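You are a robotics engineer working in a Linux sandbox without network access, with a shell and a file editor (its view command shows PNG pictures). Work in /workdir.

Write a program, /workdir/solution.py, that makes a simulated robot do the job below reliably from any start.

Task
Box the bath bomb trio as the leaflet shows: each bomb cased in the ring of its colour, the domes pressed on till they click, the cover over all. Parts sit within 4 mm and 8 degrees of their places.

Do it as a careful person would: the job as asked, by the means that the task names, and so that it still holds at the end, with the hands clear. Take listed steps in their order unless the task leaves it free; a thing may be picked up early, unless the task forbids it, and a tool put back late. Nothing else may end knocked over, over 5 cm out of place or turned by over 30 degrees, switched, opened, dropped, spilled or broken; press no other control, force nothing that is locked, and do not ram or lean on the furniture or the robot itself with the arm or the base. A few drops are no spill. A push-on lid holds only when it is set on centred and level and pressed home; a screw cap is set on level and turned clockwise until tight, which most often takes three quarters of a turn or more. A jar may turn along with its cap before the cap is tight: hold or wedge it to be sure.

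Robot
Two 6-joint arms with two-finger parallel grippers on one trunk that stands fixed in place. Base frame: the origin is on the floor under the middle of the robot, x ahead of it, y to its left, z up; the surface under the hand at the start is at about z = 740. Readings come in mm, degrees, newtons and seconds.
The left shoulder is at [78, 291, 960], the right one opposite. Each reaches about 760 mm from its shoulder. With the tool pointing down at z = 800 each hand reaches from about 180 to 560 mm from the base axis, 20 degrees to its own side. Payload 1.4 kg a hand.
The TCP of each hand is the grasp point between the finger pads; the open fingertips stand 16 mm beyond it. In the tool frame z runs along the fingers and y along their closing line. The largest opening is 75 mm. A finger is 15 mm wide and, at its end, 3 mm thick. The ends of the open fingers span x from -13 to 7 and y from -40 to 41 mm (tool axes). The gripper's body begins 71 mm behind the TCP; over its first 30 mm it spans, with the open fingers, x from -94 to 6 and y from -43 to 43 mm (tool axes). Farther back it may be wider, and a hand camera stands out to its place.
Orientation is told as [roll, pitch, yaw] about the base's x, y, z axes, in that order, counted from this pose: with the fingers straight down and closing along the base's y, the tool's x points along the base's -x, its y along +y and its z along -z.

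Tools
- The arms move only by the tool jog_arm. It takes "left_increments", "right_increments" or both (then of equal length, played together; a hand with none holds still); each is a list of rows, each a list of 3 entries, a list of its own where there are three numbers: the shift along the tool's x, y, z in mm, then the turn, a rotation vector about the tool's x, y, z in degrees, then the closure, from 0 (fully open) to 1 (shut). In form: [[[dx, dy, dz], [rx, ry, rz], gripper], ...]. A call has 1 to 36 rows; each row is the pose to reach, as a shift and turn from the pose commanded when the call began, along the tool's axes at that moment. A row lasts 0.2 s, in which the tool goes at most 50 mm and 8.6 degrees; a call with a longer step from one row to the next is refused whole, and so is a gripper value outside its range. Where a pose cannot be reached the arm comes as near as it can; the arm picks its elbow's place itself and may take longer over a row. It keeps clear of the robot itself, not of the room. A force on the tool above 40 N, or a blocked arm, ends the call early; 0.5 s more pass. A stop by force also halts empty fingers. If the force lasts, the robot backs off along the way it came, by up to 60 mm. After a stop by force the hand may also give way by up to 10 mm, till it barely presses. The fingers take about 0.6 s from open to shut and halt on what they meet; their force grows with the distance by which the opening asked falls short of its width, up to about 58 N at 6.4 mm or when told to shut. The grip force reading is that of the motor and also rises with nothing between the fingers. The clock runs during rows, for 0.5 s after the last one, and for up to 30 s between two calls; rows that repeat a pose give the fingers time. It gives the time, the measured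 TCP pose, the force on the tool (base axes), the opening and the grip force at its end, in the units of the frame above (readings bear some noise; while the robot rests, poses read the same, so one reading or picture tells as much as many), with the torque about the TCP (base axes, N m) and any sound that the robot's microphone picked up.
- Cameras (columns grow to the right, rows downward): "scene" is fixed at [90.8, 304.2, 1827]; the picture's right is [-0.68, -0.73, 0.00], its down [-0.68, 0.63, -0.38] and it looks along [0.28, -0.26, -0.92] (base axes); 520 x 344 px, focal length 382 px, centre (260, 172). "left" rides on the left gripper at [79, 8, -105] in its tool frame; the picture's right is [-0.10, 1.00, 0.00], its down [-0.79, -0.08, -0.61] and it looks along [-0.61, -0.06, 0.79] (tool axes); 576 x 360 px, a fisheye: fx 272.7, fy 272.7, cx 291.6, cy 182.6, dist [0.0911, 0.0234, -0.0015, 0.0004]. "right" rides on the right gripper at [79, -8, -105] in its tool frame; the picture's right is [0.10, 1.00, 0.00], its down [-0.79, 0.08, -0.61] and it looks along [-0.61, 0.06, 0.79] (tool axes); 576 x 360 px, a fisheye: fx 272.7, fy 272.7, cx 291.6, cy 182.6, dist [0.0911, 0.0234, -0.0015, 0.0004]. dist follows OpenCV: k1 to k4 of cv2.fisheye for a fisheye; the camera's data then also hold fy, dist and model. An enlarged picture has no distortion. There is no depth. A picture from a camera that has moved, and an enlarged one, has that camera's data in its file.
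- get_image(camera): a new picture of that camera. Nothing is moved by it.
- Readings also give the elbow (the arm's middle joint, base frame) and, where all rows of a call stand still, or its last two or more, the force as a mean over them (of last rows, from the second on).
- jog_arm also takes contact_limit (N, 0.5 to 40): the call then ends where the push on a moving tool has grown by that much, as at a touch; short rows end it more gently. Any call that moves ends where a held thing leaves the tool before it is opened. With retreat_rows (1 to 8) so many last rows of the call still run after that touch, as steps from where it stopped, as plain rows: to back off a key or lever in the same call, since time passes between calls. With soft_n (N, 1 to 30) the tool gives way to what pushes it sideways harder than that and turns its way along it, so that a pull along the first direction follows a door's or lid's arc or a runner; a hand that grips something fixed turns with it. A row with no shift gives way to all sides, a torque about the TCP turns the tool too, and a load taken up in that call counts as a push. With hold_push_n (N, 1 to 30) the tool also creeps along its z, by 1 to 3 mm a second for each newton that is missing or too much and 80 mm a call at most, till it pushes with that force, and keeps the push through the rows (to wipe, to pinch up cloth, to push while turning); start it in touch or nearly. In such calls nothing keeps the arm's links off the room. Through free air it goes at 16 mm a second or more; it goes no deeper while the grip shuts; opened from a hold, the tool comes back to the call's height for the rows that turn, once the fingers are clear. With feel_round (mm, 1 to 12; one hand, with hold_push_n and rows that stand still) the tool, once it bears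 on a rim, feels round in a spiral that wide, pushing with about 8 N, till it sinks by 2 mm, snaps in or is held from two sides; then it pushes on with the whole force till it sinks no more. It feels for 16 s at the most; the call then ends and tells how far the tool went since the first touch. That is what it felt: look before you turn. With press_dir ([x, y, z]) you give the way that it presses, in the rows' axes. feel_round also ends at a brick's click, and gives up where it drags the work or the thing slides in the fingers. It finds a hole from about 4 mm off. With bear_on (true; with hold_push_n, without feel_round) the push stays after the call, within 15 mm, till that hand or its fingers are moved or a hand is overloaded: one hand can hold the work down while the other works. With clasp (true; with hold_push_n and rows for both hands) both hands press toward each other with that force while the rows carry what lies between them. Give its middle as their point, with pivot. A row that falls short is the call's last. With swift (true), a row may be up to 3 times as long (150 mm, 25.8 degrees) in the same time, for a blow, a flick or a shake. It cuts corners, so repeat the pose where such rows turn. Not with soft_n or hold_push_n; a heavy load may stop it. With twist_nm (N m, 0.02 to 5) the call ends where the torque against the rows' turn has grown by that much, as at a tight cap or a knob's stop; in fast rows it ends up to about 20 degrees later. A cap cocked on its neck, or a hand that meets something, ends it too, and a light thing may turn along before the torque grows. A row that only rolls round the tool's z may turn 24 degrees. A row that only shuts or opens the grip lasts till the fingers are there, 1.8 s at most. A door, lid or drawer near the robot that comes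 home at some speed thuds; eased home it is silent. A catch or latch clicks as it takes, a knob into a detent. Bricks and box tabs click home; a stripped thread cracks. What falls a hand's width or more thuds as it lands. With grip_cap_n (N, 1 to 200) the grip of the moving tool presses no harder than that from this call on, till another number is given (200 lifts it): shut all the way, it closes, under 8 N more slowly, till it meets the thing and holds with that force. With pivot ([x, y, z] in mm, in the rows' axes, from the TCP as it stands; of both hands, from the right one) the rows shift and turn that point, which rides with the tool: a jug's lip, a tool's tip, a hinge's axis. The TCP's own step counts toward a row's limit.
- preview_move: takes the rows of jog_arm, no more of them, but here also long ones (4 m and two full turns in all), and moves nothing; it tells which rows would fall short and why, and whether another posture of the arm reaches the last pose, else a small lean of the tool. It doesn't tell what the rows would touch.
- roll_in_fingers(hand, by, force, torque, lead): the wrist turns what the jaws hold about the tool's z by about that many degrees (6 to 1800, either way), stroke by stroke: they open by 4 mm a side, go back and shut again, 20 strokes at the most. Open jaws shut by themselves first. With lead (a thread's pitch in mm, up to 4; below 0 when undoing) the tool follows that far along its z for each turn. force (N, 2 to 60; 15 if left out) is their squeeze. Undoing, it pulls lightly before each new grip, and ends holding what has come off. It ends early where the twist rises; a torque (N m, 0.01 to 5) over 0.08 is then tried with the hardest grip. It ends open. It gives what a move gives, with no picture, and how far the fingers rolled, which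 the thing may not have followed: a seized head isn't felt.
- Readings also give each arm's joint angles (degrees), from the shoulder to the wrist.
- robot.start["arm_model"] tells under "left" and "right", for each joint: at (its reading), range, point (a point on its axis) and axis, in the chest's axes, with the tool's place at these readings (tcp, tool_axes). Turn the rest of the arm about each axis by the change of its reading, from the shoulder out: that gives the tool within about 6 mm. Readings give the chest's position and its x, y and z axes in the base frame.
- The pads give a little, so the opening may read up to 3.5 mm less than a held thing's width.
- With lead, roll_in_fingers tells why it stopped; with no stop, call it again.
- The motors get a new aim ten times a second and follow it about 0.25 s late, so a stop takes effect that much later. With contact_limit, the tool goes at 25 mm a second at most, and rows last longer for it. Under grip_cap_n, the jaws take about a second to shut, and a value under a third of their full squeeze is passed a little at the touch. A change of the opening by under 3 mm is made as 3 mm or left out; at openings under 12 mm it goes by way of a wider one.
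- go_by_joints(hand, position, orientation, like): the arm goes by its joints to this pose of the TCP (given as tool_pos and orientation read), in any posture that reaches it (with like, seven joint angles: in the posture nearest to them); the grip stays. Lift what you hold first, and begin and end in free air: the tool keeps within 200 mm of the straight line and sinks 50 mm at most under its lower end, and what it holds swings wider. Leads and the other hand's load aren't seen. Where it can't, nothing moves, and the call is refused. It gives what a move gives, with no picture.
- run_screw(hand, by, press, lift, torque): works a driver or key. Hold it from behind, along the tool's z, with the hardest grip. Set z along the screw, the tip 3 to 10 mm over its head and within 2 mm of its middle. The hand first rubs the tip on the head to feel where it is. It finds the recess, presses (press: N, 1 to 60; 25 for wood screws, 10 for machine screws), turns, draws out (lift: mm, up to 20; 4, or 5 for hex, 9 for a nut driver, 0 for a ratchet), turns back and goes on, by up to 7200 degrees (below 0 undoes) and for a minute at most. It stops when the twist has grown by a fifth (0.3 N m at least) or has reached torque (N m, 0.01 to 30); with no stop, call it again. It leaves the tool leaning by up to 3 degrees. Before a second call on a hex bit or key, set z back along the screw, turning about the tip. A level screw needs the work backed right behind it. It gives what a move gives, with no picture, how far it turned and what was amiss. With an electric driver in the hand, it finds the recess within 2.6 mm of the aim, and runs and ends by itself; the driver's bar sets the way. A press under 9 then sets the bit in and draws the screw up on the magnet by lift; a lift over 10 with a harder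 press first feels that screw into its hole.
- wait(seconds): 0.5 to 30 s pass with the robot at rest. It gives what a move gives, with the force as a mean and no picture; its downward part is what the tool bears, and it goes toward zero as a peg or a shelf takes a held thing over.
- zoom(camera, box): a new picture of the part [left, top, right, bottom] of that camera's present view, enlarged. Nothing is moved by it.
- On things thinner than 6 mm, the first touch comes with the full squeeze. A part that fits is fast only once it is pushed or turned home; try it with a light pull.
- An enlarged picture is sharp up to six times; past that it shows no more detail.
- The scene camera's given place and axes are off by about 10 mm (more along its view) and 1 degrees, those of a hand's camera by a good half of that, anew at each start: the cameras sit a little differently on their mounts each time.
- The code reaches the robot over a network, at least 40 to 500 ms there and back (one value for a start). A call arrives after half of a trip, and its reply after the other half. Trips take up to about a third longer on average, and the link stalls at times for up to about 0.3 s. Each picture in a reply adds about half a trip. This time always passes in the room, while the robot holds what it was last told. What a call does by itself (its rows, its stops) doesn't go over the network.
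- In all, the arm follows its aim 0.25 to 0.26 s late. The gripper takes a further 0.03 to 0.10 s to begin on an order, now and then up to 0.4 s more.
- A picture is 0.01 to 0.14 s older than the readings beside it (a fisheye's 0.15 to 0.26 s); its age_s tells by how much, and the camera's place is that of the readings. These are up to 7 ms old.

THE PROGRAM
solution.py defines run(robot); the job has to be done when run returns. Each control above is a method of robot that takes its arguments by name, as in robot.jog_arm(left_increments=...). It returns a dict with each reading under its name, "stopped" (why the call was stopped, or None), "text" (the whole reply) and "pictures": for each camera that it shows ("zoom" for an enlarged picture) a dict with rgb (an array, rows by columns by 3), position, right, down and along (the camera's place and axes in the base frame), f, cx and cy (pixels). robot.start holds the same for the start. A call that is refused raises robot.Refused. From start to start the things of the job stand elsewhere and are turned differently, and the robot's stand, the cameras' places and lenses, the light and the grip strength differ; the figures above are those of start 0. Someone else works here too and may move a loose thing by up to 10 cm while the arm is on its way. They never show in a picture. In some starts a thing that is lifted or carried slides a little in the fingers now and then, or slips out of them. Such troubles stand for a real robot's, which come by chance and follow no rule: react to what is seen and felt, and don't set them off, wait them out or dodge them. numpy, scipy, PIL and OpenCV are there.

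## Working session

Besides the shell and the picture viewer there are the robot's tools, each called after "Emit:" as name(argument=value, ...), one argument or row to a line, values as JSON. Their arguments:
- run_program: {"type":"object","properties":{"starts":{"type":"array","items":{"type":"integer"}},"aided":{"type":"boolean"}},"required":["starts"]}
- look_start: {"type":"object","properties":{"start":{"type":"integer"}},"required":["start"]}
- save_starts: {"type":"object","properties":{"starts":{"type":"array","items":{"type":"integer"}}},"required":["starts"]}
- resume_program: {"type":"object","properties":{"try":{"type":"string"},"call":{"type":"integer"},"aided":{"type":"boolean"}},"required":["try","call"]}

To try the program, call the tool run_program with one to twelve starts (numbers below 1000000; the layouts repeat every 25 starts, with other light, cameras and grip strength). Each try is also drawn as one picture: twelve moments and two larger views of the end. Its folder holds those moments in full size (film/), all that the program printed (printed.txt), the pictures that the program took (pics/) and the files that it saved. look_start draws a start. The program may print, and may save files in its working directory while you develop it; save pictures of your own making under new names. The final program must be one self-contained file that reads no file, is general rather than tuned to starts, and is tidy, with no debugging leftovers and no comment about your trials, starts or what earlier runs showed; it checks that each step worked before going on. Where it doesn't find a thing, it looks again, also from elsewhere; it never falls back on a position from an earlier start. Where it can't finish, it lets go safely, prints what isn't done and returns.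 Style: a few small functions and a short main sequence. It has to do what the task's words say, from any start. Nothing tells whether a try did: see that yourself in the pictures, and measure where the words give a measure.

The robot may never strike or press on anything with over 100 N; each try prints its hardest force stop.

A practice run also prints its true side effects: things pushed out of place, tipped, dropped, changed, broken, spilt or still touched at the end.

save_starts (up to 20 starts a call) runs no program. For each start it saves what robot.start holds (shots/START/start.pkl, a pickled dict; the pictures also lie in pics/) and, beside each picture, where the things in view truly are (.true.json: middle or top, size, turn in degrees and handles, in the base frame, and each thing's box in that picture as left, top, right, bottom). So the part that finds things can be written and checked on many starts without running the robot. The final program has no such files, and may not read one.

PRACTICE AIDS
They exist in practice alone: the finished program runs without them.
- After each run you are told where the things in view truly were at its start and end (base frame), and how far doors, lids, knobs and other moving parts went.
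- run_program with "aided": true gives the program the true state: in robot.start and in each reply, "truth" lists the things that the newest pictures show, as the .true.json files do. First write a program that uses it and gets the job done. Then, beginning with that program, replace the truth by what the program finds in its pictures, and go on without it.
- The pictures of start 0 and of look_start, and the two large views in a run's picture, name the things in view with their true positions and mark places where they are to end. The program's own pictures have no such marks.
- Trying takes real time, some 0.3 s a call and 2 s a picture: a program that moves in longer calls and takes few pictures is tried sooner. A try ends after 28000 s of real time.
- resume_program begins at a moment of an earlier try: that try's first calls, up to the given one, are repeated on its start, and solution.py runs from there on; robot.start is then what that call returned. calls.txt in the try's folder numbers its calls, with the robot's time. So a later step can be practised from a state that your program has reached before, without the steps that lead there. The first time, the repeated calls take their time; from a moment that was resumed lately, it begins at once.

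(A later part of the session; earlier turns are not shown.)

```bash
cd /workdir && sed -n '/BOX cup green/,/BOX purple bomb/p' runs/029_start24/log.txt | grep -v "iden_\|TEXT\|settle\|read_tray" | cut -c1-150 | head -75
```

```text
 363 BOX cup green call 225 cpu 36 drag [[[0.5, -0.1], [-0.0, -0.2], [0.0, -0.0]], [[0.0, 0.0], [0.0, 0.0], [0.0, 0.0]]]
 363  PLAN l r636 lean40 swing-1 c4.5 w52 -> l r578 lean40 swing15 c4.4 w52 
 373    114 meas_cup 0.88 (690.8 393.6 780.5|-0.8 -0.6) d(0.8 -7.1 6.5)  T(683, 389, 760) t0
 376    115 meas_cup 0.75 (689.3 392.6 778.5|-0.5 -0.6) d(-1.7 -0.7 -1.9)  T(683, 389, 760) t0
 392    116 meas_cup 0.62 (689.2 392.1 778.5|-0.4 -0.6) d(-0.2 -0.5 -0.0)  T(683, 389, 760) t0
 405    117 meas_cup 0.62 (689.1 393.2 778.2|-0.4 -0.6) d(0.1 1.2 -0.3)  T(683, 389, 760) t0
 408    118 meas_cup 0.62 (689.1 393.2 778.1|-0.4 -0.6) d(0.0 -0.1 -0.2)  T(683, 389, 760) t0
 414    119 meas_cup 0.60 (689.6 393.0 811.3|-0.6 -0.7) d(-2.0 -0.2 0.5) op49.3 T(685, 390, 792) t0
 424    120 meas_cup 0.67 (565.0 21.8 827.4|0.5 -0.4) d(0.5 -0.1 -0.1) op49.3 T(569, 20, 812) t1 rel(66.9 3.5)
 428    122 meas_cup 0.63 (564.2 21.4 798.2|0.7 -0.2) d(0.1 0.0 -0.1) op49.3 T(568, 18, 784) t1 rel(66.0 1.5)
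 431    124 meas_cup 0.62 (563.5 22.0 785.2|1.3 -0.6) d(-0.1 -0.0 0.0) op49.3 T(567, 19, 771) t1 rel(65.0 2.4)
 444    126 meas_cup 0.67 (561.8 22.6 790.9|-0.4 -2.2) d(-6.5 2.4 2.2) op49.3 T(572, 15, 774) t0 rel(70.2 -1.3)
 458    128 meas_cup 0.89 (572.1 16.9 783.2|-12.5 5.7) d(4.8 -2.3 -2.0) op49.3 T(581, 14, 769) t14 rel(73.2 -1.2)
 462    130 meas_cup 0.92 (571.1 17.2 786.3|-12.8 5.8) d(0.1 0.0 -0.0) op49.3 T(582, 13, 773) t15 rel(74.2 -2.1)
 462   over [ 0.7 -0.7  3.6  0.9]
 470   sunk [-0.2 -0.3 -0.6  0.9] True
 470   ENTER cup True
 470   release at (70.2 -1.5 17.9|-12.7 4.8)
 476    132 meas_cup 0.91 (571.7 18.9 782.4|-12.8 5.9) d(2.8 1.2 -0.1)  T(581, 13, 769) t14 rel(72.2 -2.2)
 476  SEAT cup (1.4 -0.4 2.7|-13.4 5.2) False
 476  TROUBLE the cup doesn't sit right
 487 BOX cup green call 304 cpu 42 drag [[[0.3, 0.4], [0.2, 0.1], [-0.2, 0.2]], [[0.0, 0.0], [0.0, 0.0], [0.0, 0.0]]]
 495    135 meas_cup 0.97 (569.0 17.7 782.6|-12.7 5.9) d(1.4 -1.4 -0.5)  T(581, 13, 769) t14 rel(72.2 -2.2)
 495    136 meas_cup 0.97 (568.9 17.8 782.7|-12.7 5.9) d(-0.1 -0.0 0.1)  T(581, 13, 769) t14 rel(72.2 -2.2)
 495  SEAT cup (1.2 -0.4 2.7|-13.4 5.3) False
 495  PLAN l r580 lean30 swing17 c2.4 w52 -> l r578 lean30 swing0 c2.5 w52 
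 499    138 meas_cup 0.97 (568.6 17.5 782.4|-12.8 6.0) d(1.2 -1.7 -0.8)  T(581, 13, 769) t14 rel(72.2 -2.2)
 502    139 meas_cup 0.83 (568.8 18.5 782.3|-12.6 5.9) d(-0.1 1.1 0.0)  T(581, 13, 769) t14 rel(72.2 -2.2)
 509    140 meas_cup 0.83 (568.8 18.5 782.3|-12.6 5.9) d(0.0 -0.0 -0.1)  T(581, 13, 769) t14 rel(72.2 -2.2)
 514    141 meas_cup 0.82 (568.3 18.0 782.0|-12.6 5.8) d(-0.5 -0.6 -0.2)  T(581, 13, 769) t14 rel(72.2 -2.2)
 521    142 meas_cup 0.82 (566.2 19.4 812.8|-12.7 4.5) d(-2.2 0.6 1.4) op49.0 T(581, 14, 799) t14 rel(72.2 -1.2)
 529    143 meas_cup 0.82 (565.9 18.6 831.1|0.1 0.0) d(0.0 -0.0 -0.1) op49.0 T(578, 12, 816) t1 rel(69.3 -3.4)
 532    145 meas_cup 0.67 (565.7 19.9 794.8|0.5 -0.4) d(-0.1 0.0 0.0) op49.0 T(578, 13, 780) t0 rel(69.2 -2.4)
 535    147 meas_cup 0.66 (565.0 20.6 783.8|0.2 -0.3) d(-0.0 0.0 0.0) op49.0 T(577, 14, 769) t0 rel(68.2 -1.4)
 541    149 meas_cup 0.66 (568.2 20.2 785.0|-0.7 -0.4) d(-0.0 0.0 0.0) op49.0 T(580, 14, 770) t1 rel(70.1 -0.3)
 545    151 meas_cup 0.67 (568.1 19.3 785.2|-0.7 -0.0) d(0.0 0.0 -0.0) op49.0 T(581, 13, 770) t1 rel(71.2 -1.3)
 545   over [0.7 0.  2.5 0.4]
 553   sunk [ 0.8 -0.2  1.3  0.4] False
 553   ENTER cup False
 553    153 meas_cup 0.66 (567.9 19.3 784.1|-0.8 0.0) d(0.0 0.0 -0.0) op49.0 T(581, 13, 770) t1 rel(70.2 -1.3)
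 553   over [ 1.1 -0.3  1.7  0.5]
 560   sunk [ 0.8  0.2 -1.7  0.6] True
 560   ENTER cup True
 560   release at (68.6 0.2 16.8|-0.5 -0.2)
 566    155 meas_cup 0.95 (568.9 18.1 780.2|0.0 -0.1) d(2.5 -1.0 -0.6)  T(580, 13, 766) t0 rel(69.2 -1.4)
 566  SEAT cup (0.9 -0.3 0.2|-0.2 -0.0) True
 566 BOX orange bomb orange call 360 cpu 45 drag [[[0.3, 0.4], [0.0, -0.1], [-0.2, 0.0]], [[0.0, 0.0], [0.0, 0.0], [0.0, 0.0]]]
 566  PLAN l r411 lean15 swing0 c0.0 w44 -> l r460 lean15 swing15 c0.1 w44 
 577    157 meas_orangebomb 1.00 (443.6 421.5 772.8|-0.0 0.0) d(-8.9 -5.1 0.2)  T(448, 411, 768) t0
 580    158 meas_orangebomb 1.00 (444.4 420.9 772.1|-0.0 0.0) d(0.5 -0.9 -0.8)  T(448, 411, 768) t0
 595    159 meas_orangebomb 1.00 (444.5 420.5 771.4|-0.0 0.0) d(-0.1 -0.4 -0.6)  T(448, 411, 768) t0
 601    160 meas_orangebomb 1.00 (445.3 421.5 800.8|-0.2 0.0) d(0.2 0.5 -0.3) op43.9 T(449, 412, 798) t0
 611   cup at [-69.1   0.2]
 611    162 meas_orangebomb 1.00 (429.2 29.2 818.5|0.7 -0.4) d(0.2 -0.0 -0.2) op43.9 T(441, 24, 819) t1 rel(-70.2 2.3)
 616    164 meas_orangebomb 1.00 (428.1 29.4 790.7|0.7 -0.7) d(-0.6 -0.0 0.4) op43.9 T(441, 24, 791) t1 rel(-70.2 2.3)
 620    166 meas_orangebomb 1.00 (430.1 26.8 792.8|0.2 0.1) d(-0.3 0.0 0.2) op43.9 T(443, 21, 792) t0 rel(-68.1 -0.6)
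 623    168 meas_orangebomb 1.00 (430.3 27.0 792.6|0.1 0.2) d(0.1 -0.0 -0.1) op43.9 T(443, 21, 792) t0 rel(-68.1 -0.6)
 623   over [ 0.4 -0.6  2.   0. ]
 627   sunk [ 0.1  1.  -1.1  0. ] True
 627   ENTER orange bomb True
 627   release at (-69.0 1.3 25.5|0.4 0.1)
 633    170 meas_orangebomb 0.56 (428.6 28.1 780.0|0.5 0.1) d(-1.0 -0.8 -9.5)  T(442, 22, 778) t0 rel(-69.1 0.4)
 633  SEAT orange bomb (-2.5 0.5 2.0|0.2 0.3) False
 633  TROUBLE the orange bomb doesn't sit right
 645 BOX orange bomb orange call 413 cpu 48 drag [[[0.5, 0.1], [0.0, -0.3], [-0.0, 0.0]], [[0.0, 0.0], [0.0, 0.0], [0.0, 0.0]]]
 650    173 meas_orangebomb 0.44 (433.7 24.1 773.0|0.3 0.2) d(6.3 -1.4 -7.0)  T(442, 22, 778) t0 rel(-69.1 0.4)
 650  TROUBLE the orange bomb isn't seen where it should be
 661 BOX orange bomb orange call 424 cpu 50 drag [[[0.5, 0.1], [0.0, -0.3], [-0.0, 0.0]], [[0.0, 0.0], [0.0, 0.0], [0.0, 0.0]]]
 669    175 meas_orangebomb 0.50 (433.7 25.0 772.4|0.3 0.2) d(5.9 1.0 -7.6)  T(442, 22, 778) t0 rel(-69.1 0.4)
 669    176 meas_orangebomb 0.62 (429.4 28.5 778.2|0.3 0.2) d(-5.5 0.3 5.8)  T(442, 22, 778) t0 rel(-69.1 0.4)
 669  SEAT orange bomb (-0.9 -0.3 0.4|0.2 0.4) True
 669 BOX purple bomb purple call 429 cpu 50 drag [[[0.5, 0.1], [0.0, -0.3], [-0.0, 0.0]], [[0.0, 0.0], [0.0, 0.0], [0.0, 0.0]]]
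```

```bash
cd /workdir && wc -l src/*.py core.py && cat src/d_arm.py
```

```text
   128 src/a_geom.py
   139 src/b_view.py
   218 src/c_things.py
   296 src/d_arm.py
   472 src/e_job.py
  1253 core.py
  2506 total

# ---------------------------------------------------------------- the arms

SAG = np.array([0, -0.2, -0.2, 0, 0, 0])    # a joint's aim, less its angle, where nothing pulls at it
STIFFNESS = np.array([1.4, 1.4, 1.4, 0.175, 0.175, 0.175])    # of the joints, in N m a degree
PINCH = pose((1, 0, 10))                    # where the pads grip, in the tool's frame
TIPS = pose((5, 0, 16))                     # where the fingertips press
FINGER = np.array([[(x, y, z) for x in (7.5, back) for y in (-0.5, thick)]
                   for back, thick, z in ((-7.5, 3.5, 16.5), (-32, 7.5, -10), (-94, 27, -48))])
CAMERA = grid((67, 91), (-20, 20), (-117, -93)).reshape(-1, 3)
# These balls on the hand (middle, radius) stay out of the box that ends at TRUNK; the last is the camera's lens.
BALLS = np.array([(8, 42, -12, 15), (8, -42, -12, 15), (-54, 24, -118, 50), (-54, -24, -118, 50), (70, 0, -160, 15),
                  (79, 0, -105, 0)])
TRUNK = (160, 440, 900)


class Trouble(Exception):
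    """A step didn't go as it should."""


def leaning(lean):
    """The tool's pose from its pinch, with the fingers leaning forward and closing sideways."""
    return spin("y", 180 - lean) @ inverse(PINCH)


def finger_parts(opening):
    """The corners of the fingers' convex parts, in the tool's frame."""
    return [(FINGER[k:k + 2].reshape(-1, 3) + (0, opening / 2, 0)) * (1, side, 1) for side in (1, -1) for k in (0, 1)]


def hand_points(opening):
    return np.concatenate([CAMERA, *(np.linspace(part[:4], part[4:], 6).reshape(-1, 3) for part in finger_parts(opening))])


def friction(q):
    """How far each joint's aim must lead it before it moves; the shoulder's grows with its load."""
    upper, fore, hand = np.sin(np.radians(np.cumsum(q[1:4]) - (0, 14, 0)))
    return np.array([0.55, 0.55 + 0.97 * upper + 0.63 * fore + 0.22 * hand, 1.03, 1.28, 1.2, 0.88])


class Arm:
    """One arm: its corrected kinematics, its moves and its camera."""

    def __init__(self, robot, name):
        self.robot, self.name, self.side = robot, name, SIDE[name]
        self.shoulder = pose((60, 300 * self.side, 960))
        self.errors = np.zeros(12)    # of the arm's base (shift, turn) and of its six joints
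        self.doubt = np.diag(np.square([30, 30, 20, 2.5, 2.5, 4, 0.1, 3, 3, 3, 3, 3.0]))
        self.drag = np.zeros((2, 6))    # each joint's friction beyond the usual, turning back and turning on
        self.lens = robot.start["pictures"][name]
        self.closure, self.heard, self.aim = 0.0, "", None
        self.read(robot.start)
        self.mount = inverse(self.aim_for(self.q)) @ camera_pose(self.lens)

    def read(self, reply):
        self.reply, self.opening = reply, reply[self.name + "_opening"]
        self.heard += str(reply.get("heard") or "")
        told = pose(reply[self.name + "_tool_pos"])
        told[:3, :3] = Rotation.from_euler("xyz", reply[self.name + "_orientation"], degrees=True).as_matrix()
        self.q = backward(self.side, inverse(self.shoulder) @ told @ DOWN)

    def call(self, control, **arguments):
        try:
            return getattr(self.robot, control)(**arguments)
        except self.robot.Refused as refusal:
            raise Trouble(f"refused: {refusal}") from None

    def aim_for(self, q):
        return self.shoulder @ forward(self.side, q)

    def tool_at(self, q, errors):
        return self.shoulder @ pose(errors[:3], errors[3:6]) @ forward(self.side, q + errors[6:])

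    @property
    def tool(self):
        return self.tool_at(self.q, self.errors)

    @property
    def pinch(self):
        return (self.tool @ PINCH)[:3, 3]

    def bearing(self, place):
        return heading(place[:3, 3] - self.shoulder[:3, 3])

    def joints_for(self, tool):
        """The joint readings at which the tool truly has this pose, or None out of reach."""
        q = backward(self.side, inverse(self.shoulder @ pose(self.errors[:3], self.errors[3:6])) @ tool)
        if q is None:
            return None
        q = q - self.errors[6:]
        return q if (q > JOINT_LOW).all() and (q < JOINT_HIGH).all() else None

    def strain(self, tool):
        """A cost that grows toward the arm's full stretch and toward the trunk, and is infinite there."""
        q = self.joints_for(tool)
        if q is None or not 34 < q[2] < 150:
            return np.inf
        room = (norm((abs(apply(self.aim_for(q), BALLS[:, :3])) - TRUNK).clip(0)) - BALLS[:, 3]).min()
        return (max(52 - q[2], 0) / 12) ** 2 + (max(40 - room, 0) / 12) ** 2 if room > 10 else np.inf

    def within_reach(self, tool):
        """The pose, with the fingers leaning as much farther out as the arm needs to get there."""
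        radial = pose(tool[:3, 3], (0, 0, self.bearing(tool)))
        tools = (radial @ spin("y", -lean) @ inverse(radial) @ tool for lean in range(0, 30, 2))
        return next((leant for leant in tools if self.joints_for(leant) is not None), tool)

    def calibrate(self, seen, known):
        """Correct the arm's errors by a thing of known pose that its camera has just seen."""
        held = inverse(self.tool) @ seen

        def miss(errors):
            return twist(inverse(known) @ self.tool_at(self.q, errors) @ held)

        self.doubt += np.diag(np.square([0.4, 0.4, 0.4, 0.03, 0.03, 0.03, 0, 0.03, 0.03, 0.05, 0.05, 0.05]))
        before = self.errors
        for _ in range(3):
            slope = slope_of(miss, self.errors)
            spread = slope @ self.doubt @ slope.T + np.diag(np.square([1, 1, 1, 0.5, 0.4, 0.3]))
            gain = self.doubt @ slope.T @ np.linalg.inv(spread)
            self.errors = before - gain @ (miss(self.errors) + slope @ (before - self.errors))
        self.doubt -= gain @ slope @ self.doubt
        return self.tool @ held

    def take_aim(self):
        """Give the robot a known aim, from which the rows of later calls count."""
        aim = self.aim_for(self.q + SAG)
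        turn = Rotation.from_matrix((aim @ DOWN)[:3, :3]).as_euler("xyz", degrees=True)
        self.read(self.call("go_by_joints", hand=self.name, position=aim[:3, 3].tolist(), orientation=turn.tolist(),
                            like=self.reply[self.name + "_joint angles"]))
        self.aim = aim

    def jog(self, steps, **options):
        rows = [[step[:3].tolist(), step[3:].tolist(), self.closure] for step in steps]
        self.read(self.call("jog_arm", **{self.name + "_increments": rows}, **options))
        if self.reply["stopped"]:
            self.aim = None
            raise Trouble(self.reply["stopped"])

    def play(self, aims):
        """Send joint aims, one a row, with more rows wherever a step would be too long."""
        if self.aim is None:
            self.take_aim()
        poses, last = [], self.aim
        for aim in map(self.aim_for, aims):
            step = twist(inverse(last) @ aim)
            count = int(max(norm(step[:3]) / 48, norm(step[3:]) / 8.2)) + 1
            poses += [last @ pose(*np.split(step * (k + 1) / count, 2)) for k in range(count)]
            last = aim
        for first in range(0, len(poses), 36):
            part = poses[first:first + 36]
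            self.jog([twist(inverse(self.aim) @ aim) for aim in part])
            self.aim = part[-1]

    def path(self, goal, speed):
        """Joint angles, one a row, along a straight way that bends round the shoulder."""
        start, end = (forward(self.side, q)[:3, 3] for q in (self.q, goal))
        nearest = min(norm(start[:2]), norm(end[:2]), 300)
        count = int(max(norm(end - start) / speed * 7.5, abs(goal - self.q).max() / 4.5)) + 1
        for share in 0.5 - 0.5 * np.cos(np.pi * np.arange(1, count + 1) / count):
            q, point = self.q + share * (goal - self.q), start + share * (end - start)
            point[:2] *= max(1, nearest / norm(point[:2]))
            tool = forward(self.side, q)
            tool = spin("z", heading(point) - heading(tool[:, 3])) @ tool
            tool[:3, 3] = point
            straight = backward(self.side, tool)
            yield q if straight is None else straight

    def follow(self, way):
        """Go through these joint angles, each joint's aim leading it by its friction, and come to rest."""
        way = np.array([self.q, *way])
        lead, aims = (way[-1] - self.q).clip(-0.1, 0.1) * 10, []
        for before, q in zip(way, way[1:]):
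            lead = (lead + 10 * (q - before)).clip(-1, 1)
            aims.append(q + SAG + (friction(q) + np.where(lead < 0, *self.drag)) * lead)
        rest = way[-1] + SAG
        self.play([aims[0] - way[1] + way[0], *aims, aims[-1], aims[-1], (aims[-1] + rest) / 2, rest])

    def move(self, tool, speed=180):
        goal = self.joints_for(tool)
        if goal is None:
            raise Trouble(f"the {self.name} hand can't reach there")
        if abs(self.q - goal).max() > 0.3:
            self.follow(self.path(goal, speed))
        if abs(self.q - goal).max() > 5:
            self.aim = None
            raise Trouble(f"the {self.name} arm fell short")

    def rise(self, height, speed=90):
        self.move(self.within_reach(raised(self.tool, height)), speed)

    def miss(self, q, held, goal):
        """How far a pose that rides with the tool is from its goal: along x, y and z, and in heading."""
        place = self.tool_at(q, self.errors) @ held
        return np.r_[place[:3, 3] - goal[:3, 3], twist(place @ inverse(goal))[5]]

    def nudge(self, step):
        """Turn joints by a little, and learn their friction from how far they went."""
        wanted = self.q + step
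        self.follow([wanted])
        short = ((wanted - self.q) * np.sign(step)).clip(-0.4, 0.4)
        self.drag = (self.drag + 0.6 * short * np.array([step < 0, step > 0])).clip(-0.6, 0.6)

    def settle(self, held, goal, height=0.0, across=0.7, turn=5.0):
        """Bring what rides with the tool so high over its goal that the shoulder alone can lower it there.

        Joints stick and slip, so as few are moved as will do. Tells whether any had to."""
        self.aim = None
        for count in range(6):
            off, slope = self.miss(self.q, held, goal), slope_of(lambda q: self.miss(q, held, goal), self.q)
            off -= slope[:, 1] / slope[2, 1] * (height + np.clip(off[2] - height, -1.2, 1.2) * (height > 0))
            wrong = np.array([*[norm(off[:2]) > across] * 2, abs(off[2]) > 1.2, abs(off[3]) > turn])
            if not wrong.any():
                break
            axes = wrong | (True, True, False, False)
            joints = np.array([3, 4, 1, 5])[axes]
            step = np.zeros(6)
            step[joints] = -np.linalg.lstsq(slope[axes][:, joints], off[axes], rcond=None)[0].clip(-2, 2)
            self.nudge(step * (abs(step) > 0.1))
        return count > 0

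    def sink(self, held, goal, depth):
        """Lower what rides with the tool to this depth under its goal, by the shoulder alone.

        Tells whether it got there."""
        slope = slope_of(lambda q: self.miss(q, held, goal), self.q)
        for extra in (1.5, 3.5, 5.5):
            step = np.eye(6)[1] * (-depth - extra - self.miss(self.q, held, goal)[2]) / slope[2, 1]
            self.follow([self.q + step / 2, self.q + step])
            if self.miss(self.q, held, goal)[2] < 1.8 - depth:
                return True
        return False

    def grip(self, opening):
        self.closure = float(1 - min(opening, 75) / 75)
        self.jog([np.zeros(6)], grip_cap_n=15)

    def press(self, goal):
        """Push straight down with the fingertips, harder and harder till something clicks. Tells whether it did."""
        self.take_aim()
        q, self.heard = self.q, ""
        levers = slope_of(lambda q: self.miss(q, TIPS, goal), q)[2] * 0.0573    # in m
        for force in (6, 12, 17, 21, 25, 29):
            lead = -force * levers / STIFFNESS
            self.play([q + SAG + lead + friction(q) * lead.clip(-1, 1)] * 3)
            if self.heard or norm(self.miss(self.q, TIPS, goal)[:3]) > 8:
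                break
        self.play([q + SAG + lead / 2, q + SAG])
        return bool(self.heard)

    def look(self, points=None):
        """A view from the hand, enlarged to these points, with the fingers blanked out."""
        camera = self.tool @ self.mount
        if points is None:
            picture = self.call("get_image", camera=self.name)["pictures"][self.name]
        else:
            pixels = View(self.lens, camera).project(points).clip(0, (576, 360))
            half = np.clip(np.ptp(pixels, axis=0).max() / 2, 48, 180)
            middle = ((pixels.min(0) + pixels.max(0)) / 2).clip(half, (576 - half, 360 - half))
            box = np.r_[middle - half, middle + half].round().astype(int).tolist()
            picture = self.call("zoom", camera=self.name, box=box)["pictures"]["zoom"]
        view = View(picture, camera)
        for part in finger_parts(self.opening):
            view.hide(apply(self.tool, part))
        return view

    def find_mount(self, views):
        """Correct the camera's place on the hand by where it shows the open fingertips."""
        view = View(self.lens, self.mount)
        brightest = np.max([other.lens["rgb"].max(2) for other in views], 0).astype(np.float32)
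        tips, seen = np.array([(7, -39, 16.0), (7, 39, 16.0)]), []
        for tip in tips:
            pixel = view.project(tip)
            along = pixel - view.project(tip + (0, np.sign(tip[1]) * 2, -20))
            along /= norm(along)
            patch = pixel + grid(np.arange(-48, 30, 0.2), np.arange(-30, 30, 0.2)) @ (along, along[::-1] * (-1, 1))
            shade = sample(brightest, patch)
            dark, light = np.percentile(shade[:40], 10), np.median(shade[250:])
            finger = cv2.morphologyEx(np.uint8(shade < dark + min((light - dark) / 2, 30)), cv2.MORPH_OPEN,
                                      np.ones((15, 15)))
            labels = cv2.connectedComponents(finger)[1]
            rows, columns = np.nonzero(labels == np.bincount(labels[:30][finger[:30] > 0], minlength=1).argmax())
            seen.append(patch[rows.max(), round(columns[rows > rows.max() - 20].mean())])

        def shifted(change):
            return self.mount @ pose(change[:3], (0, 0, change[3]))

        def miss(change):
            view.camera = shifted(change)
            return (view.project(tips) - seen).ravel()

        change = np.zeros(4)
        for _ in range(4):
            change -= np.linalg.solve(slope_of(miss, change), miss(change))
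        if norm(change[:3]) < 25 and abs(change[3]) < 3:
            self.mount = shifted(change)
```

```bash
cd /workdir && cat src/e_job.py
```

```text
# ---------------------------------------------------------------- what is where

PARK = (250, 450, 1000, 0)    # x, y, z and lean of the left hand; the right one mirrors it
LOOKOUTS = [(260, 400, 990, -3), (420, 420, 990, 6), (400, 140, 990, 6), (260, 130, 990, -3), (500, 420, 980, 22),
            (340, 270, 980, 0), (330, 540, 960, 0), (480, 160, 970, 22), (240, 280, 970, -8)]


class Scene:
    """What the hands' cameras have found out about the tray and the things."""

    def __init__(self, robot):
        self.arms = [Arm(robot, name) for name in SIDE]
        self.tray = self.sighting = None    # where the tray stands, and how the last look showed it
        self.loose = []
        self.boxed = {}    # by name and ring, with their places in the tray's frame
        self.mat = np.zeros(TABLE.shape[:2])
        self.chance = np.random.default_rng(0)

    def in_tray(self, tray):
        return [Thing(thing.name, tray @ thing.place) for thing in self.boxed.values()]

    def things(self):
        return self.loose + self.in_tray(self.tray)

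    def on_tray(self, place):
        return (abs((inverse(self.tray) @ place)[:2, 3]) < (109, 41)).all()

    def is_known(self, thing):
        """Whether another thing of its kind is already noted at its place."""
        return any(other is not thing and other.name == thing.name
                   and norm(other.place[:3, 3] - thing.place[:3, 3]) < 25 for other in self.things())

    def forget(self, thing):
        self.loose = [other for other in self.loose if other is not thing]

    def travel(self, arm, tool, load=None):
        """Go to a pose, high enough over the things on the way."""
        start = arm.tool
        points = np.concatenate([[(*start[:2, 3], TRAY_TOP)], *(thing.body for thing in self.things())])
        way = cKDTree(np.linspace(start[:2, 3], tool[:2, 3], 40))
        hang = 20 if load is None else start[2, 3] - load.body[:, 2].min()
        level = points[way.query(points[:, :2])[0] < 110 + (load is not None) * 30, 2].max() + hang + 22
        if norm(start[:2, 3] - tool[:2, 3]) > 25 or norm(twist(inverse(start) @ tool)[3:]) > 10:
            arm.rise(max(level - start[2, 3], 0))
            arm.move(arm.within_reach(raised(tool, max(level - tool[2, 3], 0))))
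        arm.move(tool)

    def use(self, arm):
        """Get the other arm out of this one's way."""
        for other in self.arms:
            if other is not arm:
                self.go(other, *PARK)

    def go(self, arm, x, y, z, lean):
        tool = pose((x, y * arm.side, z)) @ spin("y", 180 - lean)
        if norm(arm.tool[:3, 3] - tool[:3, 3]) > 40:
            self.travel(arm, arm.within_reach(tool))

    def tour(self, near):
        """Bring the hands to their lookouts one by one; with a place, to about there, the nearest first."""
        stops = [(arm, lookout) for part in (LOOKOUTS[:4], LOOKOUTS[4:]) for arm in self.arms for lookout in part]
        if near is not None:
            stops = [(arm, lookout + self.chance.uniform((0, -25, -40, 0), (25, 25, 0, 0))) for arm, lookout in stops]
            stops.sort(key=lambda stop: norm(near[:2, 3] - (stop[1][0] + 30, stop[1][1] * stop[0].side)))
        for arm, lookout in stops:
            self.use(arm)
            self.go(arm, *lookout)
            yield arm

    def read_tray(self, arm, guess, spread, things):
        """Fit the tray's outline to a close look, leaving out what these things hide."""
        view, outline = arm.look(apply(guess, TRAY_BODY)), tray_outline
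        for thing in things:
            if thing.name != "cover":
                view.hide(thing.body)
            elif norm(thing.place[:2, 3] - guess[:2, 3]) < 40:
                ribbon = np.uint8(tint(np.log(view.image), "ribbon", 0.2) > 0.2)
                view.image[cv2.dilate(ribbon, np.ones((7, 7))) > 0] = np.nan
                for rim in COVER_RIMS:
                    view.hide(apply(thing.place, rim))
                outline = veiled_tray_outline
        return locate(view, outline, guess, BOX, spread)

    def find_tray(self, arm):
        """The tray's pose, if this arm's camera shows it anywhere."""
        guess = spot_tray(arm.look())
        if guess is not None:
            score, seen = self.read_tray(arm, guess, 20, self.loose + self.in_tray(guess))
            if score > 0.7 and abs(seen[2, 3] - TRAY_TOP) < 70:
                return seen
        return None

    def correct(self, arm, seen, slack):
        """Correct an arm by a sighting of the tray. A tray that is off by more than the slack has been moved."""
        off = twist(inverse(self.tray) @ seen)
        if norm(off[:2]) > slack or abs(off[5]) > slack / 4:
            self.tray = levelled(seen, TRAY_TOP)
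        self.sighting = arm.calibrate(seen, self.tray)

    def see_tray(self, arm, part):
        """Measure the tray under a part. A low cover hides much of it; the last plain look then holds."""
        score, seen = self.read_tray(arm, self.tray, 9, [*self.things(), part])
        if score > (0.85 if part.name == "cover" else 0.6):
            self.correct(arm, seen, 15)
        elif part.name != "cover" or score < 0.5 and part.place[2, 3] > TRAY_TOP + 55:
            raise Trouble("the tray isn't seen where it was")
        return self.sighting

    def seek_tray(self):
        for arm in self.tour(self.tray):
            if (seen := self.find_tray(arm)) is not None:
                self.correct(arm, seen, 20)
                break

    def calibrate(self, arm):
        """Find the camera's mount and the tray, then the arm's errors by views of the tray from several sides."""
        self.use(arm)
        views, seen = [], None
        for lookout in LOOKOUTS:
            self.go(arm, *lookout)
            views.append(arm.look())
            if len(views) == 4:
                arm.find_mount(views)
            if len(views) >= 4 and (seen := self.find_tray(arm)) is not None:
                break
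        else:
            raise Trouble("the tray isn't found")
        if self.tray is None:
            self.tray = levelled(seen, TRAY_TOP)
        arm.calibrate(seen, self.tray)
        for back, height, swing in ((70, 230, 0), (70, 140, -25), (30, 110, 0), (90, 170, 25)):
            place = pose(self.tray[:3, 3], (0, 0, arm.bearing(self.tray))) @ pose((-back, 0, height), (0, 0, swing))
            arm.move(arm.within_reach(min((place @ leaning(lean) for lean in range(10, 35, 5)), key=arm.strain)))
            if (seen := self.find_tray(arm)) is not None:
                self.correct(arm, seen, 45)

    def scan(self, arm, tray_too):
        """Note the things that the hand's camera shows and that aren't known yet."""
        view = arm.look()
        radius = 1.3 * (view.eye[2] - MAT)
        self.mat = np.fmax(self.mat, tint(view.from_above(MAT), "mat") * (norm(TABLE - view.eye[:2]) < radius))
        for guesses in (*spot_bombs(view), *spot_covers(view), *spot_cases(view)):
            point = guesses[0].place[:3, 3]
            if (norm(point[:2] - view.eye[:2]) < radius and (tray_too or not self.on_tray(guesses[0].place))
                    and all(norm(thing.place[:2, 3] - point[:2]) > 30 for thing in self.loose)):
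                self.identify(arm, guesses)

    def identify(self, arm, guesses):
        """Take a close look at something, and note it as what fits it well. A ring looks much like a cup."""
        view = arm.look(np.concatenate([thing.body for thing in guesses]))
        fits = [(*locate(view, thing.kind.outline, thing.place, thing.kind.freedom, 24), thing) for thing in guesses]
        score, place, thing = max(fits, key=lambda found: found[0])
        thing.place = place
        least = 0.8 if thing.name == "cup" and self.on_tray(place) else 0.6
        if score > least and -25 < place[2, 3] - thing.kind.rest - MAT < 45 and not self.is_known(thing):
            self.loose.append(thing)

    def survey(self, wanted, near):
        """Look round till all the wanted things are known."""
        tour = self.tour(near)
        while Counter(wanted) - Counter(thing.name for thing in self.loose) and (arm := next(tour, None)):
            self.scan(arm, near is not None)

    def measure(self, arm, thing, spread, held=False):
        """Take a thing's place from a close look; one that isn't there is forgotten."""
        kind = thing.kind
        squash = (1, kind.squash if held and arm.opening < kind.widths[0] - 0.6 else 1, 1)
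        hidden = (TRAY_TOP + 16 * (kind.freedom is BALL)) * self.on_tray(thing.place) - thing.place[2, 3]

        def outline(eye):
            return [(curve[curve[:, 0, 2] > hidden] * squash, colour) for curve, colour in kind.outline(eye)]

        view = arm.look(apply(thing.place, kind.body + np.sign(kind.body) * (spread + 4)))
        score, place = locate(view, outline, thing.place, kind.freedom, spread)
        if held and 0.25 < score < 0.63:    # too faint to tell more than the grip does
            return
        if score < 0.45:
            thing.missed += 1
            if thing.missed > 2 or not self.on_tray(thing.place):
                self.forget(thing)
            raise Trouble(f"the {thing.name} isn't seen where it should be")
        thing.place, thing.missed = place, 0
        if self.is_known(thing):
            self.forget(thing)
            raise Trouble(f"that {thing.name} is another one")

    def free_places(self, name):
        """Places on the bare mat where a thing of this kind could be set down."""
        kind = KINDS[name]
        room = distance_transform_edt(self.mat > 0.5) * 2
        others = cKDTree(np.concatenate([apply(self.tray, TRAY_BODY), *(thing.body for thing in self.things())])[:, :2])
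        for x, y in TABLE[::20, ::20][room[::20, ::20] > 42]:
            for yaw in range(0, 180, 30) if kind.freedom is BOX else (0,):
                place = pose((x, y, MAT + kind.rest), (0, 0, yaw))
                points = apply(place, kind.body)[:, :2]
                if (map_coordinates(room, (points - TABLE[0, 0]).T / 2, order=0).min() > 10
                        and others.query(points)[0].min() > 25):
                    yield place


# ---------------------------------------------------------------- the job

STEPS = [(name.format(ring), ring) for name in ("cup", "{} bomb", "dome") for ring in RINGS] + [("cover", "purple")]
TRIES = 8    # at each step


@dataclass
class Stance:
    """A way to hold a thing at a place."""
    cost: float
    arm: Arm
    place: np.ndarray    # the thing's pose, turned as the hand needs it
    hold: np.ndarray     # the tool's pose in the thing's frame
    width: float


@dataclass
class Load:
    """A thing in the fingers."""
    thing: Thing
    held: np.ndarray     # its pose in the tool's frame
    stance: Stance       # how and where it was taken


class Job(Scene):
    """The steps of the boxing."""

    def __init__(self, robot):
        super().__init__(robot)
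        self.load = None
        self.last = None          # where the hands last worked
        self.tries = Counter()    # of each step
        self.failures = 0         # in a row

    def open_steps(self):
        return [step for step in STEPS if step not in self.boxed]

    def stances(self, name, place):
        """The best stance at a place for each arm, turn of the grip and lean of the hand."""
        kind, best = KINDS[name], {}
        bodies = [thing.body for thing in self.things() if norm(thing.place[:2, 3] - place[:2, 3]) > 15]
        others = cKDTree(np.concatenate([apply(self.tray, TRAY_BODY - (0, 0, 30 * self.on_tray(place))), *bodies]))
        for arm, turn, lean in product(self.arms, kind.widths, range(-20, 50, 5)):
            hold = pose((0, 0, kind.pinch), (0, 0, turn)) @ leaning(lean)
            hand = hand_points(min(kind.widths[turn] + 16, 75))
            yaws = (heading(place[:, 0]) + np.array([0, 180]) if kind.freedom is BOX
                    else arm.bearing(place) + np.arange(-75, 76, 15))
            for yaw in yaws:
                swing = (yaw + turn - arm.bearing(place) + 180) % 360 - 180
                tool = turned(place, yaw) @ hold
                if abs(swing) < 100 and (cost := max(arm.strain(tool), arm.strain(raised(tool, 60)))) < np.inf:
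                    gap = others.query(apply(tool, hand))[0].min()
                    cost += ((lean - 15) / 12) ** 2 + (swing / 60) ** 2 + (max(18 - gap, 0) / 4) ** 2 + turn / 90
                    cost += (name == "cover") * (max(lean - 20, 0) / 10) ** 2 + self.failures * self.chance.uniform(0, 3)
                    key = arm, turn, lean * (kind.freedom is not BALL)
                    if key not in best or cost < best[key].cost:
                        best[key] = Stance(cost, arm, turned(place, yaw), hold, kind.widths[turn])
        return best

    @staticmethod
    def best_pair(picks, drops):
        """The cost and the stances of the best way to take a thing at one place and set it at another."""
        return min([(0.6 * picks[key].cost + drops[key].cost, picks[key], drops[key]) for key in picks if key in drops],
                   key=lambda pair: pair[0], default=(np.inf, None, None))

    def plan(self, thing, drops):
        """How to take a thing and where to set it: at its goal, or at a place from which that is easier."""
        picks = self.stances(thing.name, thing.place)
        cost, pick, drop = self.best_pair(picks, drops)
        direct = True
        if cost > min([stance.cost for stance in drops.values()], default=np.inf) + 5:
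            for place in self.free_places(thing.name):
                between = self.stances(thing.name, place)
                first, second = self.best_pair(picks, between), self.best_pair(between, drops)
                if (total := 0.5 * first[0] + second[0] + 2 + norm(place[:3, 3] - thing.place[:3, 3]) / 300) < cost:
                    cost, pick, drop, direct = total, first[1], first[2], False
        if pick is None:
            raise Trouble(f"no hand can bring the {thing.name} to its place")
        return pick, drop, direct

    def hover(self, thing, stance=None):
        """Bring the open hand over a thing and measure it."""
        stance = stance or min(self.stances(thing.name, thing.place).values(), key=lambda stance: stance.cost)
        thing.place = self.last = stance.place
        self.use(stance.arm)
        self.travel(stance.arm, raised(thing.place @ stance.hold, 60))
        self.measure(stance.arm, thing, 24)
        return stance

    def take(self, thing, stance):
        """Home in on a thing, grip it and lift it."""
        arm, hold = self.hover(thing, stance).arm, stance.hold
        arm.move(raised(thing.place @ hold, 22))
        self.measure(arm, thing, 9)
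        arm.grip(stance.width + 16)
        arm.settle(PINCH, raised(thing.place @ hold @ PINCH, 22), across=1.5, turn=2)
        arm.move(thing.place @ hold, 50)
        for _ in range(3):
            self.measure(arm, thing, 5)
            if not arm.settle(PINCH, thing.place @ hold @ PINCH, across=1.3, turn=2):
                break
        if norm(arm.miss(arm.q, PINCH, thing.place @ hold @ PINCH)[:3]) > 4.5:
            raise Trouble(f"the hand doesn't get to the {thing.name}")
        self.forget(thing)
        stance.place = thing.place
        self.load = Load(thing, inverse(arm.tool) @ thing.place, stance)
        self.load.held[1, 3] = 0    # the fingers centre it
        arm.grip(0)
        arm.rise(30, 60)
        self.check_load()

    def check_load(self):
        """See that the thing is still in the fingers, and how it lies there."""
        thing, arm = self.load.thing, self.load.stance.arm
        if abs(arm.opening - self.load.stance.width) > 9:
            raise Trouble(f"the {thing.name} isn't in the fingers")
        thing.place = arm.tool @ self.load.held
        self.measure(arm, thing, 9, held=True)
        self.load.held = inverse(arm.tool) @ thing.place

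    def let_go(self):
        thing, arm = self.load.thing, self.load.stance.arm
        thing.place, self.load = arm.tool @ self.load.held, None
        self.loose.append(thing)
        arm.grip(arm.opening + 15)
        arm.rise(40, 60)
        arm.grip(75)

    def set_down(self, place):
        """Put the load down and open the fingers."""
        arm, tool = self.load.stance.arm, place @ inverse(self.load.held)
        self.travel(arm, arm.within_reach(raised(tool, 25)), self.load.thing)
        arm.move(arm.within_reach(raised(tool, -4)), 40)
        self.let_go()

    def sight(self, seat):
        """Look at the load and at the tray; gives where the seat is."""
        self.check_load()
        return self.see_tray(self.load.stance.arm, self.load.thing) @ seat

    def over_cup(self, arm, seat, ring):
        """The seat, shifted as its cup stands: that has some play in its ring."""
        tray = self.see_tray(arm, self.load.thing)
        cup = Thing("cup", tray @ levelled(seat, KINDS["cup"].seat))
        score, place = fit(arm.look(cup.body), cup_outline, cup.place, (3, 3, *[0.01] * 4), (3, 2, 1.5, 1, 1))
        if score < 0.3:
            if self.load.thing.name != "dome":
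                del self.boxed["cup", ring]
                self.loose.append(cup)
            raise Trouble("the cup isn't seen in its ring")
        return pose((inverse(tray) @ place)[:3, 3] * (1, 1, 0) - seat[:3, 3] * (1, 1, 0)) @ seat

    def enter(self, seat):
        """Line the load up just over its seat and dip it in. Tells whether it went in."""
        arm, load, kind = self.load.stance.arm, self.load, self.load.thing.kind
        for _ in range(4):
            entry = raised(self.sight(seat), kind.entry)
            if not arm.settle(load.held, entry, 4, turn=0.3 if kind.freedom is BOX else 5):
                break
        return arm.sink(load.held, entry, min(4, kind.entry - kind.release))

    def put(self, stance, ring):
        """Bring the load over its seat, line it up by sight, lower it and let go."""
        arm, load, kind = stance.arm, self.load, self.load.thing.kind
        seat = inverse(self.tray) @ stance.place
        self.travel(arm, raised(stance.place @ inverse(load.held), kind.stops[0]), load.thing)
        if load.thing.name not in ("cup", "cover") and not load.thing.clicked:
            seat = self.over_cup(arm, seat, ring)
        for height in kind.stops[1:]:
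            arm.move(raised(self.sight(seat) @ inverse(load.held), height), 60)
        outward = inverse(self.tray)[:3, :3] @ spin("z", arm.bearing(stance.place))[:3, 0]
        if not any(self.enter(pose(shift * outward) @ seat) for shift in (0, -1, 1)):
            raise Trouble(f"the {load.thing.name} doesn't go in")
        if kind.entry - kind.release > 4:
            arm.move(raised(self.sight(seat) @ inverse(load.held), kind.release), 25)
        self.let_go()

    def bring(self, thing, seat, ring):
        """Carry a thing to its seat, by way of a place on the mat if need be. Gives the arm that put it there."""
        for _ in range(3):
            pick, drop, direct = self.plan(thing, self.stances(thing.name, self.tray @ seat))
            self.take(thing, pick)
            if thing.kind.freedom is BALL:
                self.load.held[:3, :3] = drop.hold[:3, :3].T
            if direct:
                self.put(drop, ring)
                return drop.arm
            self.set_down(drop.place)
        raise Trouble(f"the {thing.name} doesn't get nearer to its place")

    def sits(self, arm, thing, seat):
        """Whether a look shows the thing level in its seat."""
        self.measure(arm, thing, 12)
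        in_hand = inverse(arm.tool) @ thing.place
        place = inverse(self.see_tray(arm, thing)) @ arm.tool @ in_hand
        thing.place = self.tray @ place
        off = norm(place[:3, 3] - seat[:3, 3])
        return off < 8 if thing.kind.freedom is BALL else off < 3 and tilt(place) < 5

    def press_home(self, dome):
        """Press on a dome's top with the fingertips till it clicks. Gives the arm that did."""
        stance = self.hover(dome)
        arm, top = stance.arm, stance.place @ stance.hold
        top[:3, 3] = dome.place[:3, 3] + (0, 0, 30.5)
        arm.grip(20)
        arm.move(raised(top @ inverse(TIPS), 6), 60)
        arm.settle(TIPS, top, 4, 1.0)
        arm.sink(TIPS, top, 0.5)
        dome.clicked = arm.press(top)
        arm.rise(30, 60)
        arm.grip(75)
        return arm

    def box(self, name, ring):
        """Get a thing into its seat, and see that it sits there. One that is there already is only looked at."""
        seat = pose((RINGS[ring], 0, KINDS[name].seat))
        self.survey([name for name, _ in self.open_steps()], self.last)
        ways = {thing: norm(thing.place[:3, 3] - (self.tray @ seat)[:3, 3]) for thing in self.loose if thing.name == name}
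        if not ways:
            raise Trouble(f"no {name} is found")
        thing = min(ways, key=ways.get)
        there = ways[thing] < 12 and self.failures % 4 < 3 and self.sits(self.hover(thing).arm, thing, seat)
        if not there and not self.sits(self.bring(thing, seat, ring), thing, seat):
            raise Trouble(f"the {name} doesn't sit right")
        if name == "dome" and not thing.clicked and not (self.sits(self.press_home(thing), thing, seat) and thing.clicked):
            raise Trouble("the dome isn't home")
        self.forget(thing)
        self.boxed[name, ring] = Thing(name, seat)

    def recover(self):
        """After a trouble: put back what is still held, and bring the hands up."""
        if self.load:
            self.last = self.load.stance.arm.tool
        for _ in range(2):
            with suppress(Trouble):
                if self.load and self.load.stance.arm.opening > 12:
                    self.set_down(self.load.stance.place)
        self.load = None
        for arm in self.arms:
            with suppress(Trouble):
                arm.grip(min(arm.opening + 15, 75))
                arm.rise(max(860 - arm.tool[2, 3], 0))
                arm.grip(75)

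    def attempt(self, name, ring):
        """One go at a step. Tells whether it is worth going on."""
        self.tries[name, ring] += 1
        try:
            self.box(name, ring)
            self.failures = 0
        except Trouble as trouble:
            print(f"{name}, {ring} ring: {trouble}")
            self.failures += 1
            self.recover()
            self.seek_tray()
            return self.tries[name, ring] < TRIES
        return True


def run(robot):
    job = Job(robot)
    try:
        for arm in job.arms:
            job.calibrate(arm)
        while job.open_steps() and job.attempt(*job.open_steps()[0]):
            pass
        job.use(None)
    except Trouble as trouble:
        print(f"Stopped: {trouble}")
    if job.open_steps():
        print("Not done:", ", ".join(f"{name} ({ring} ring)" for name, ring in job.open_steps()))
```

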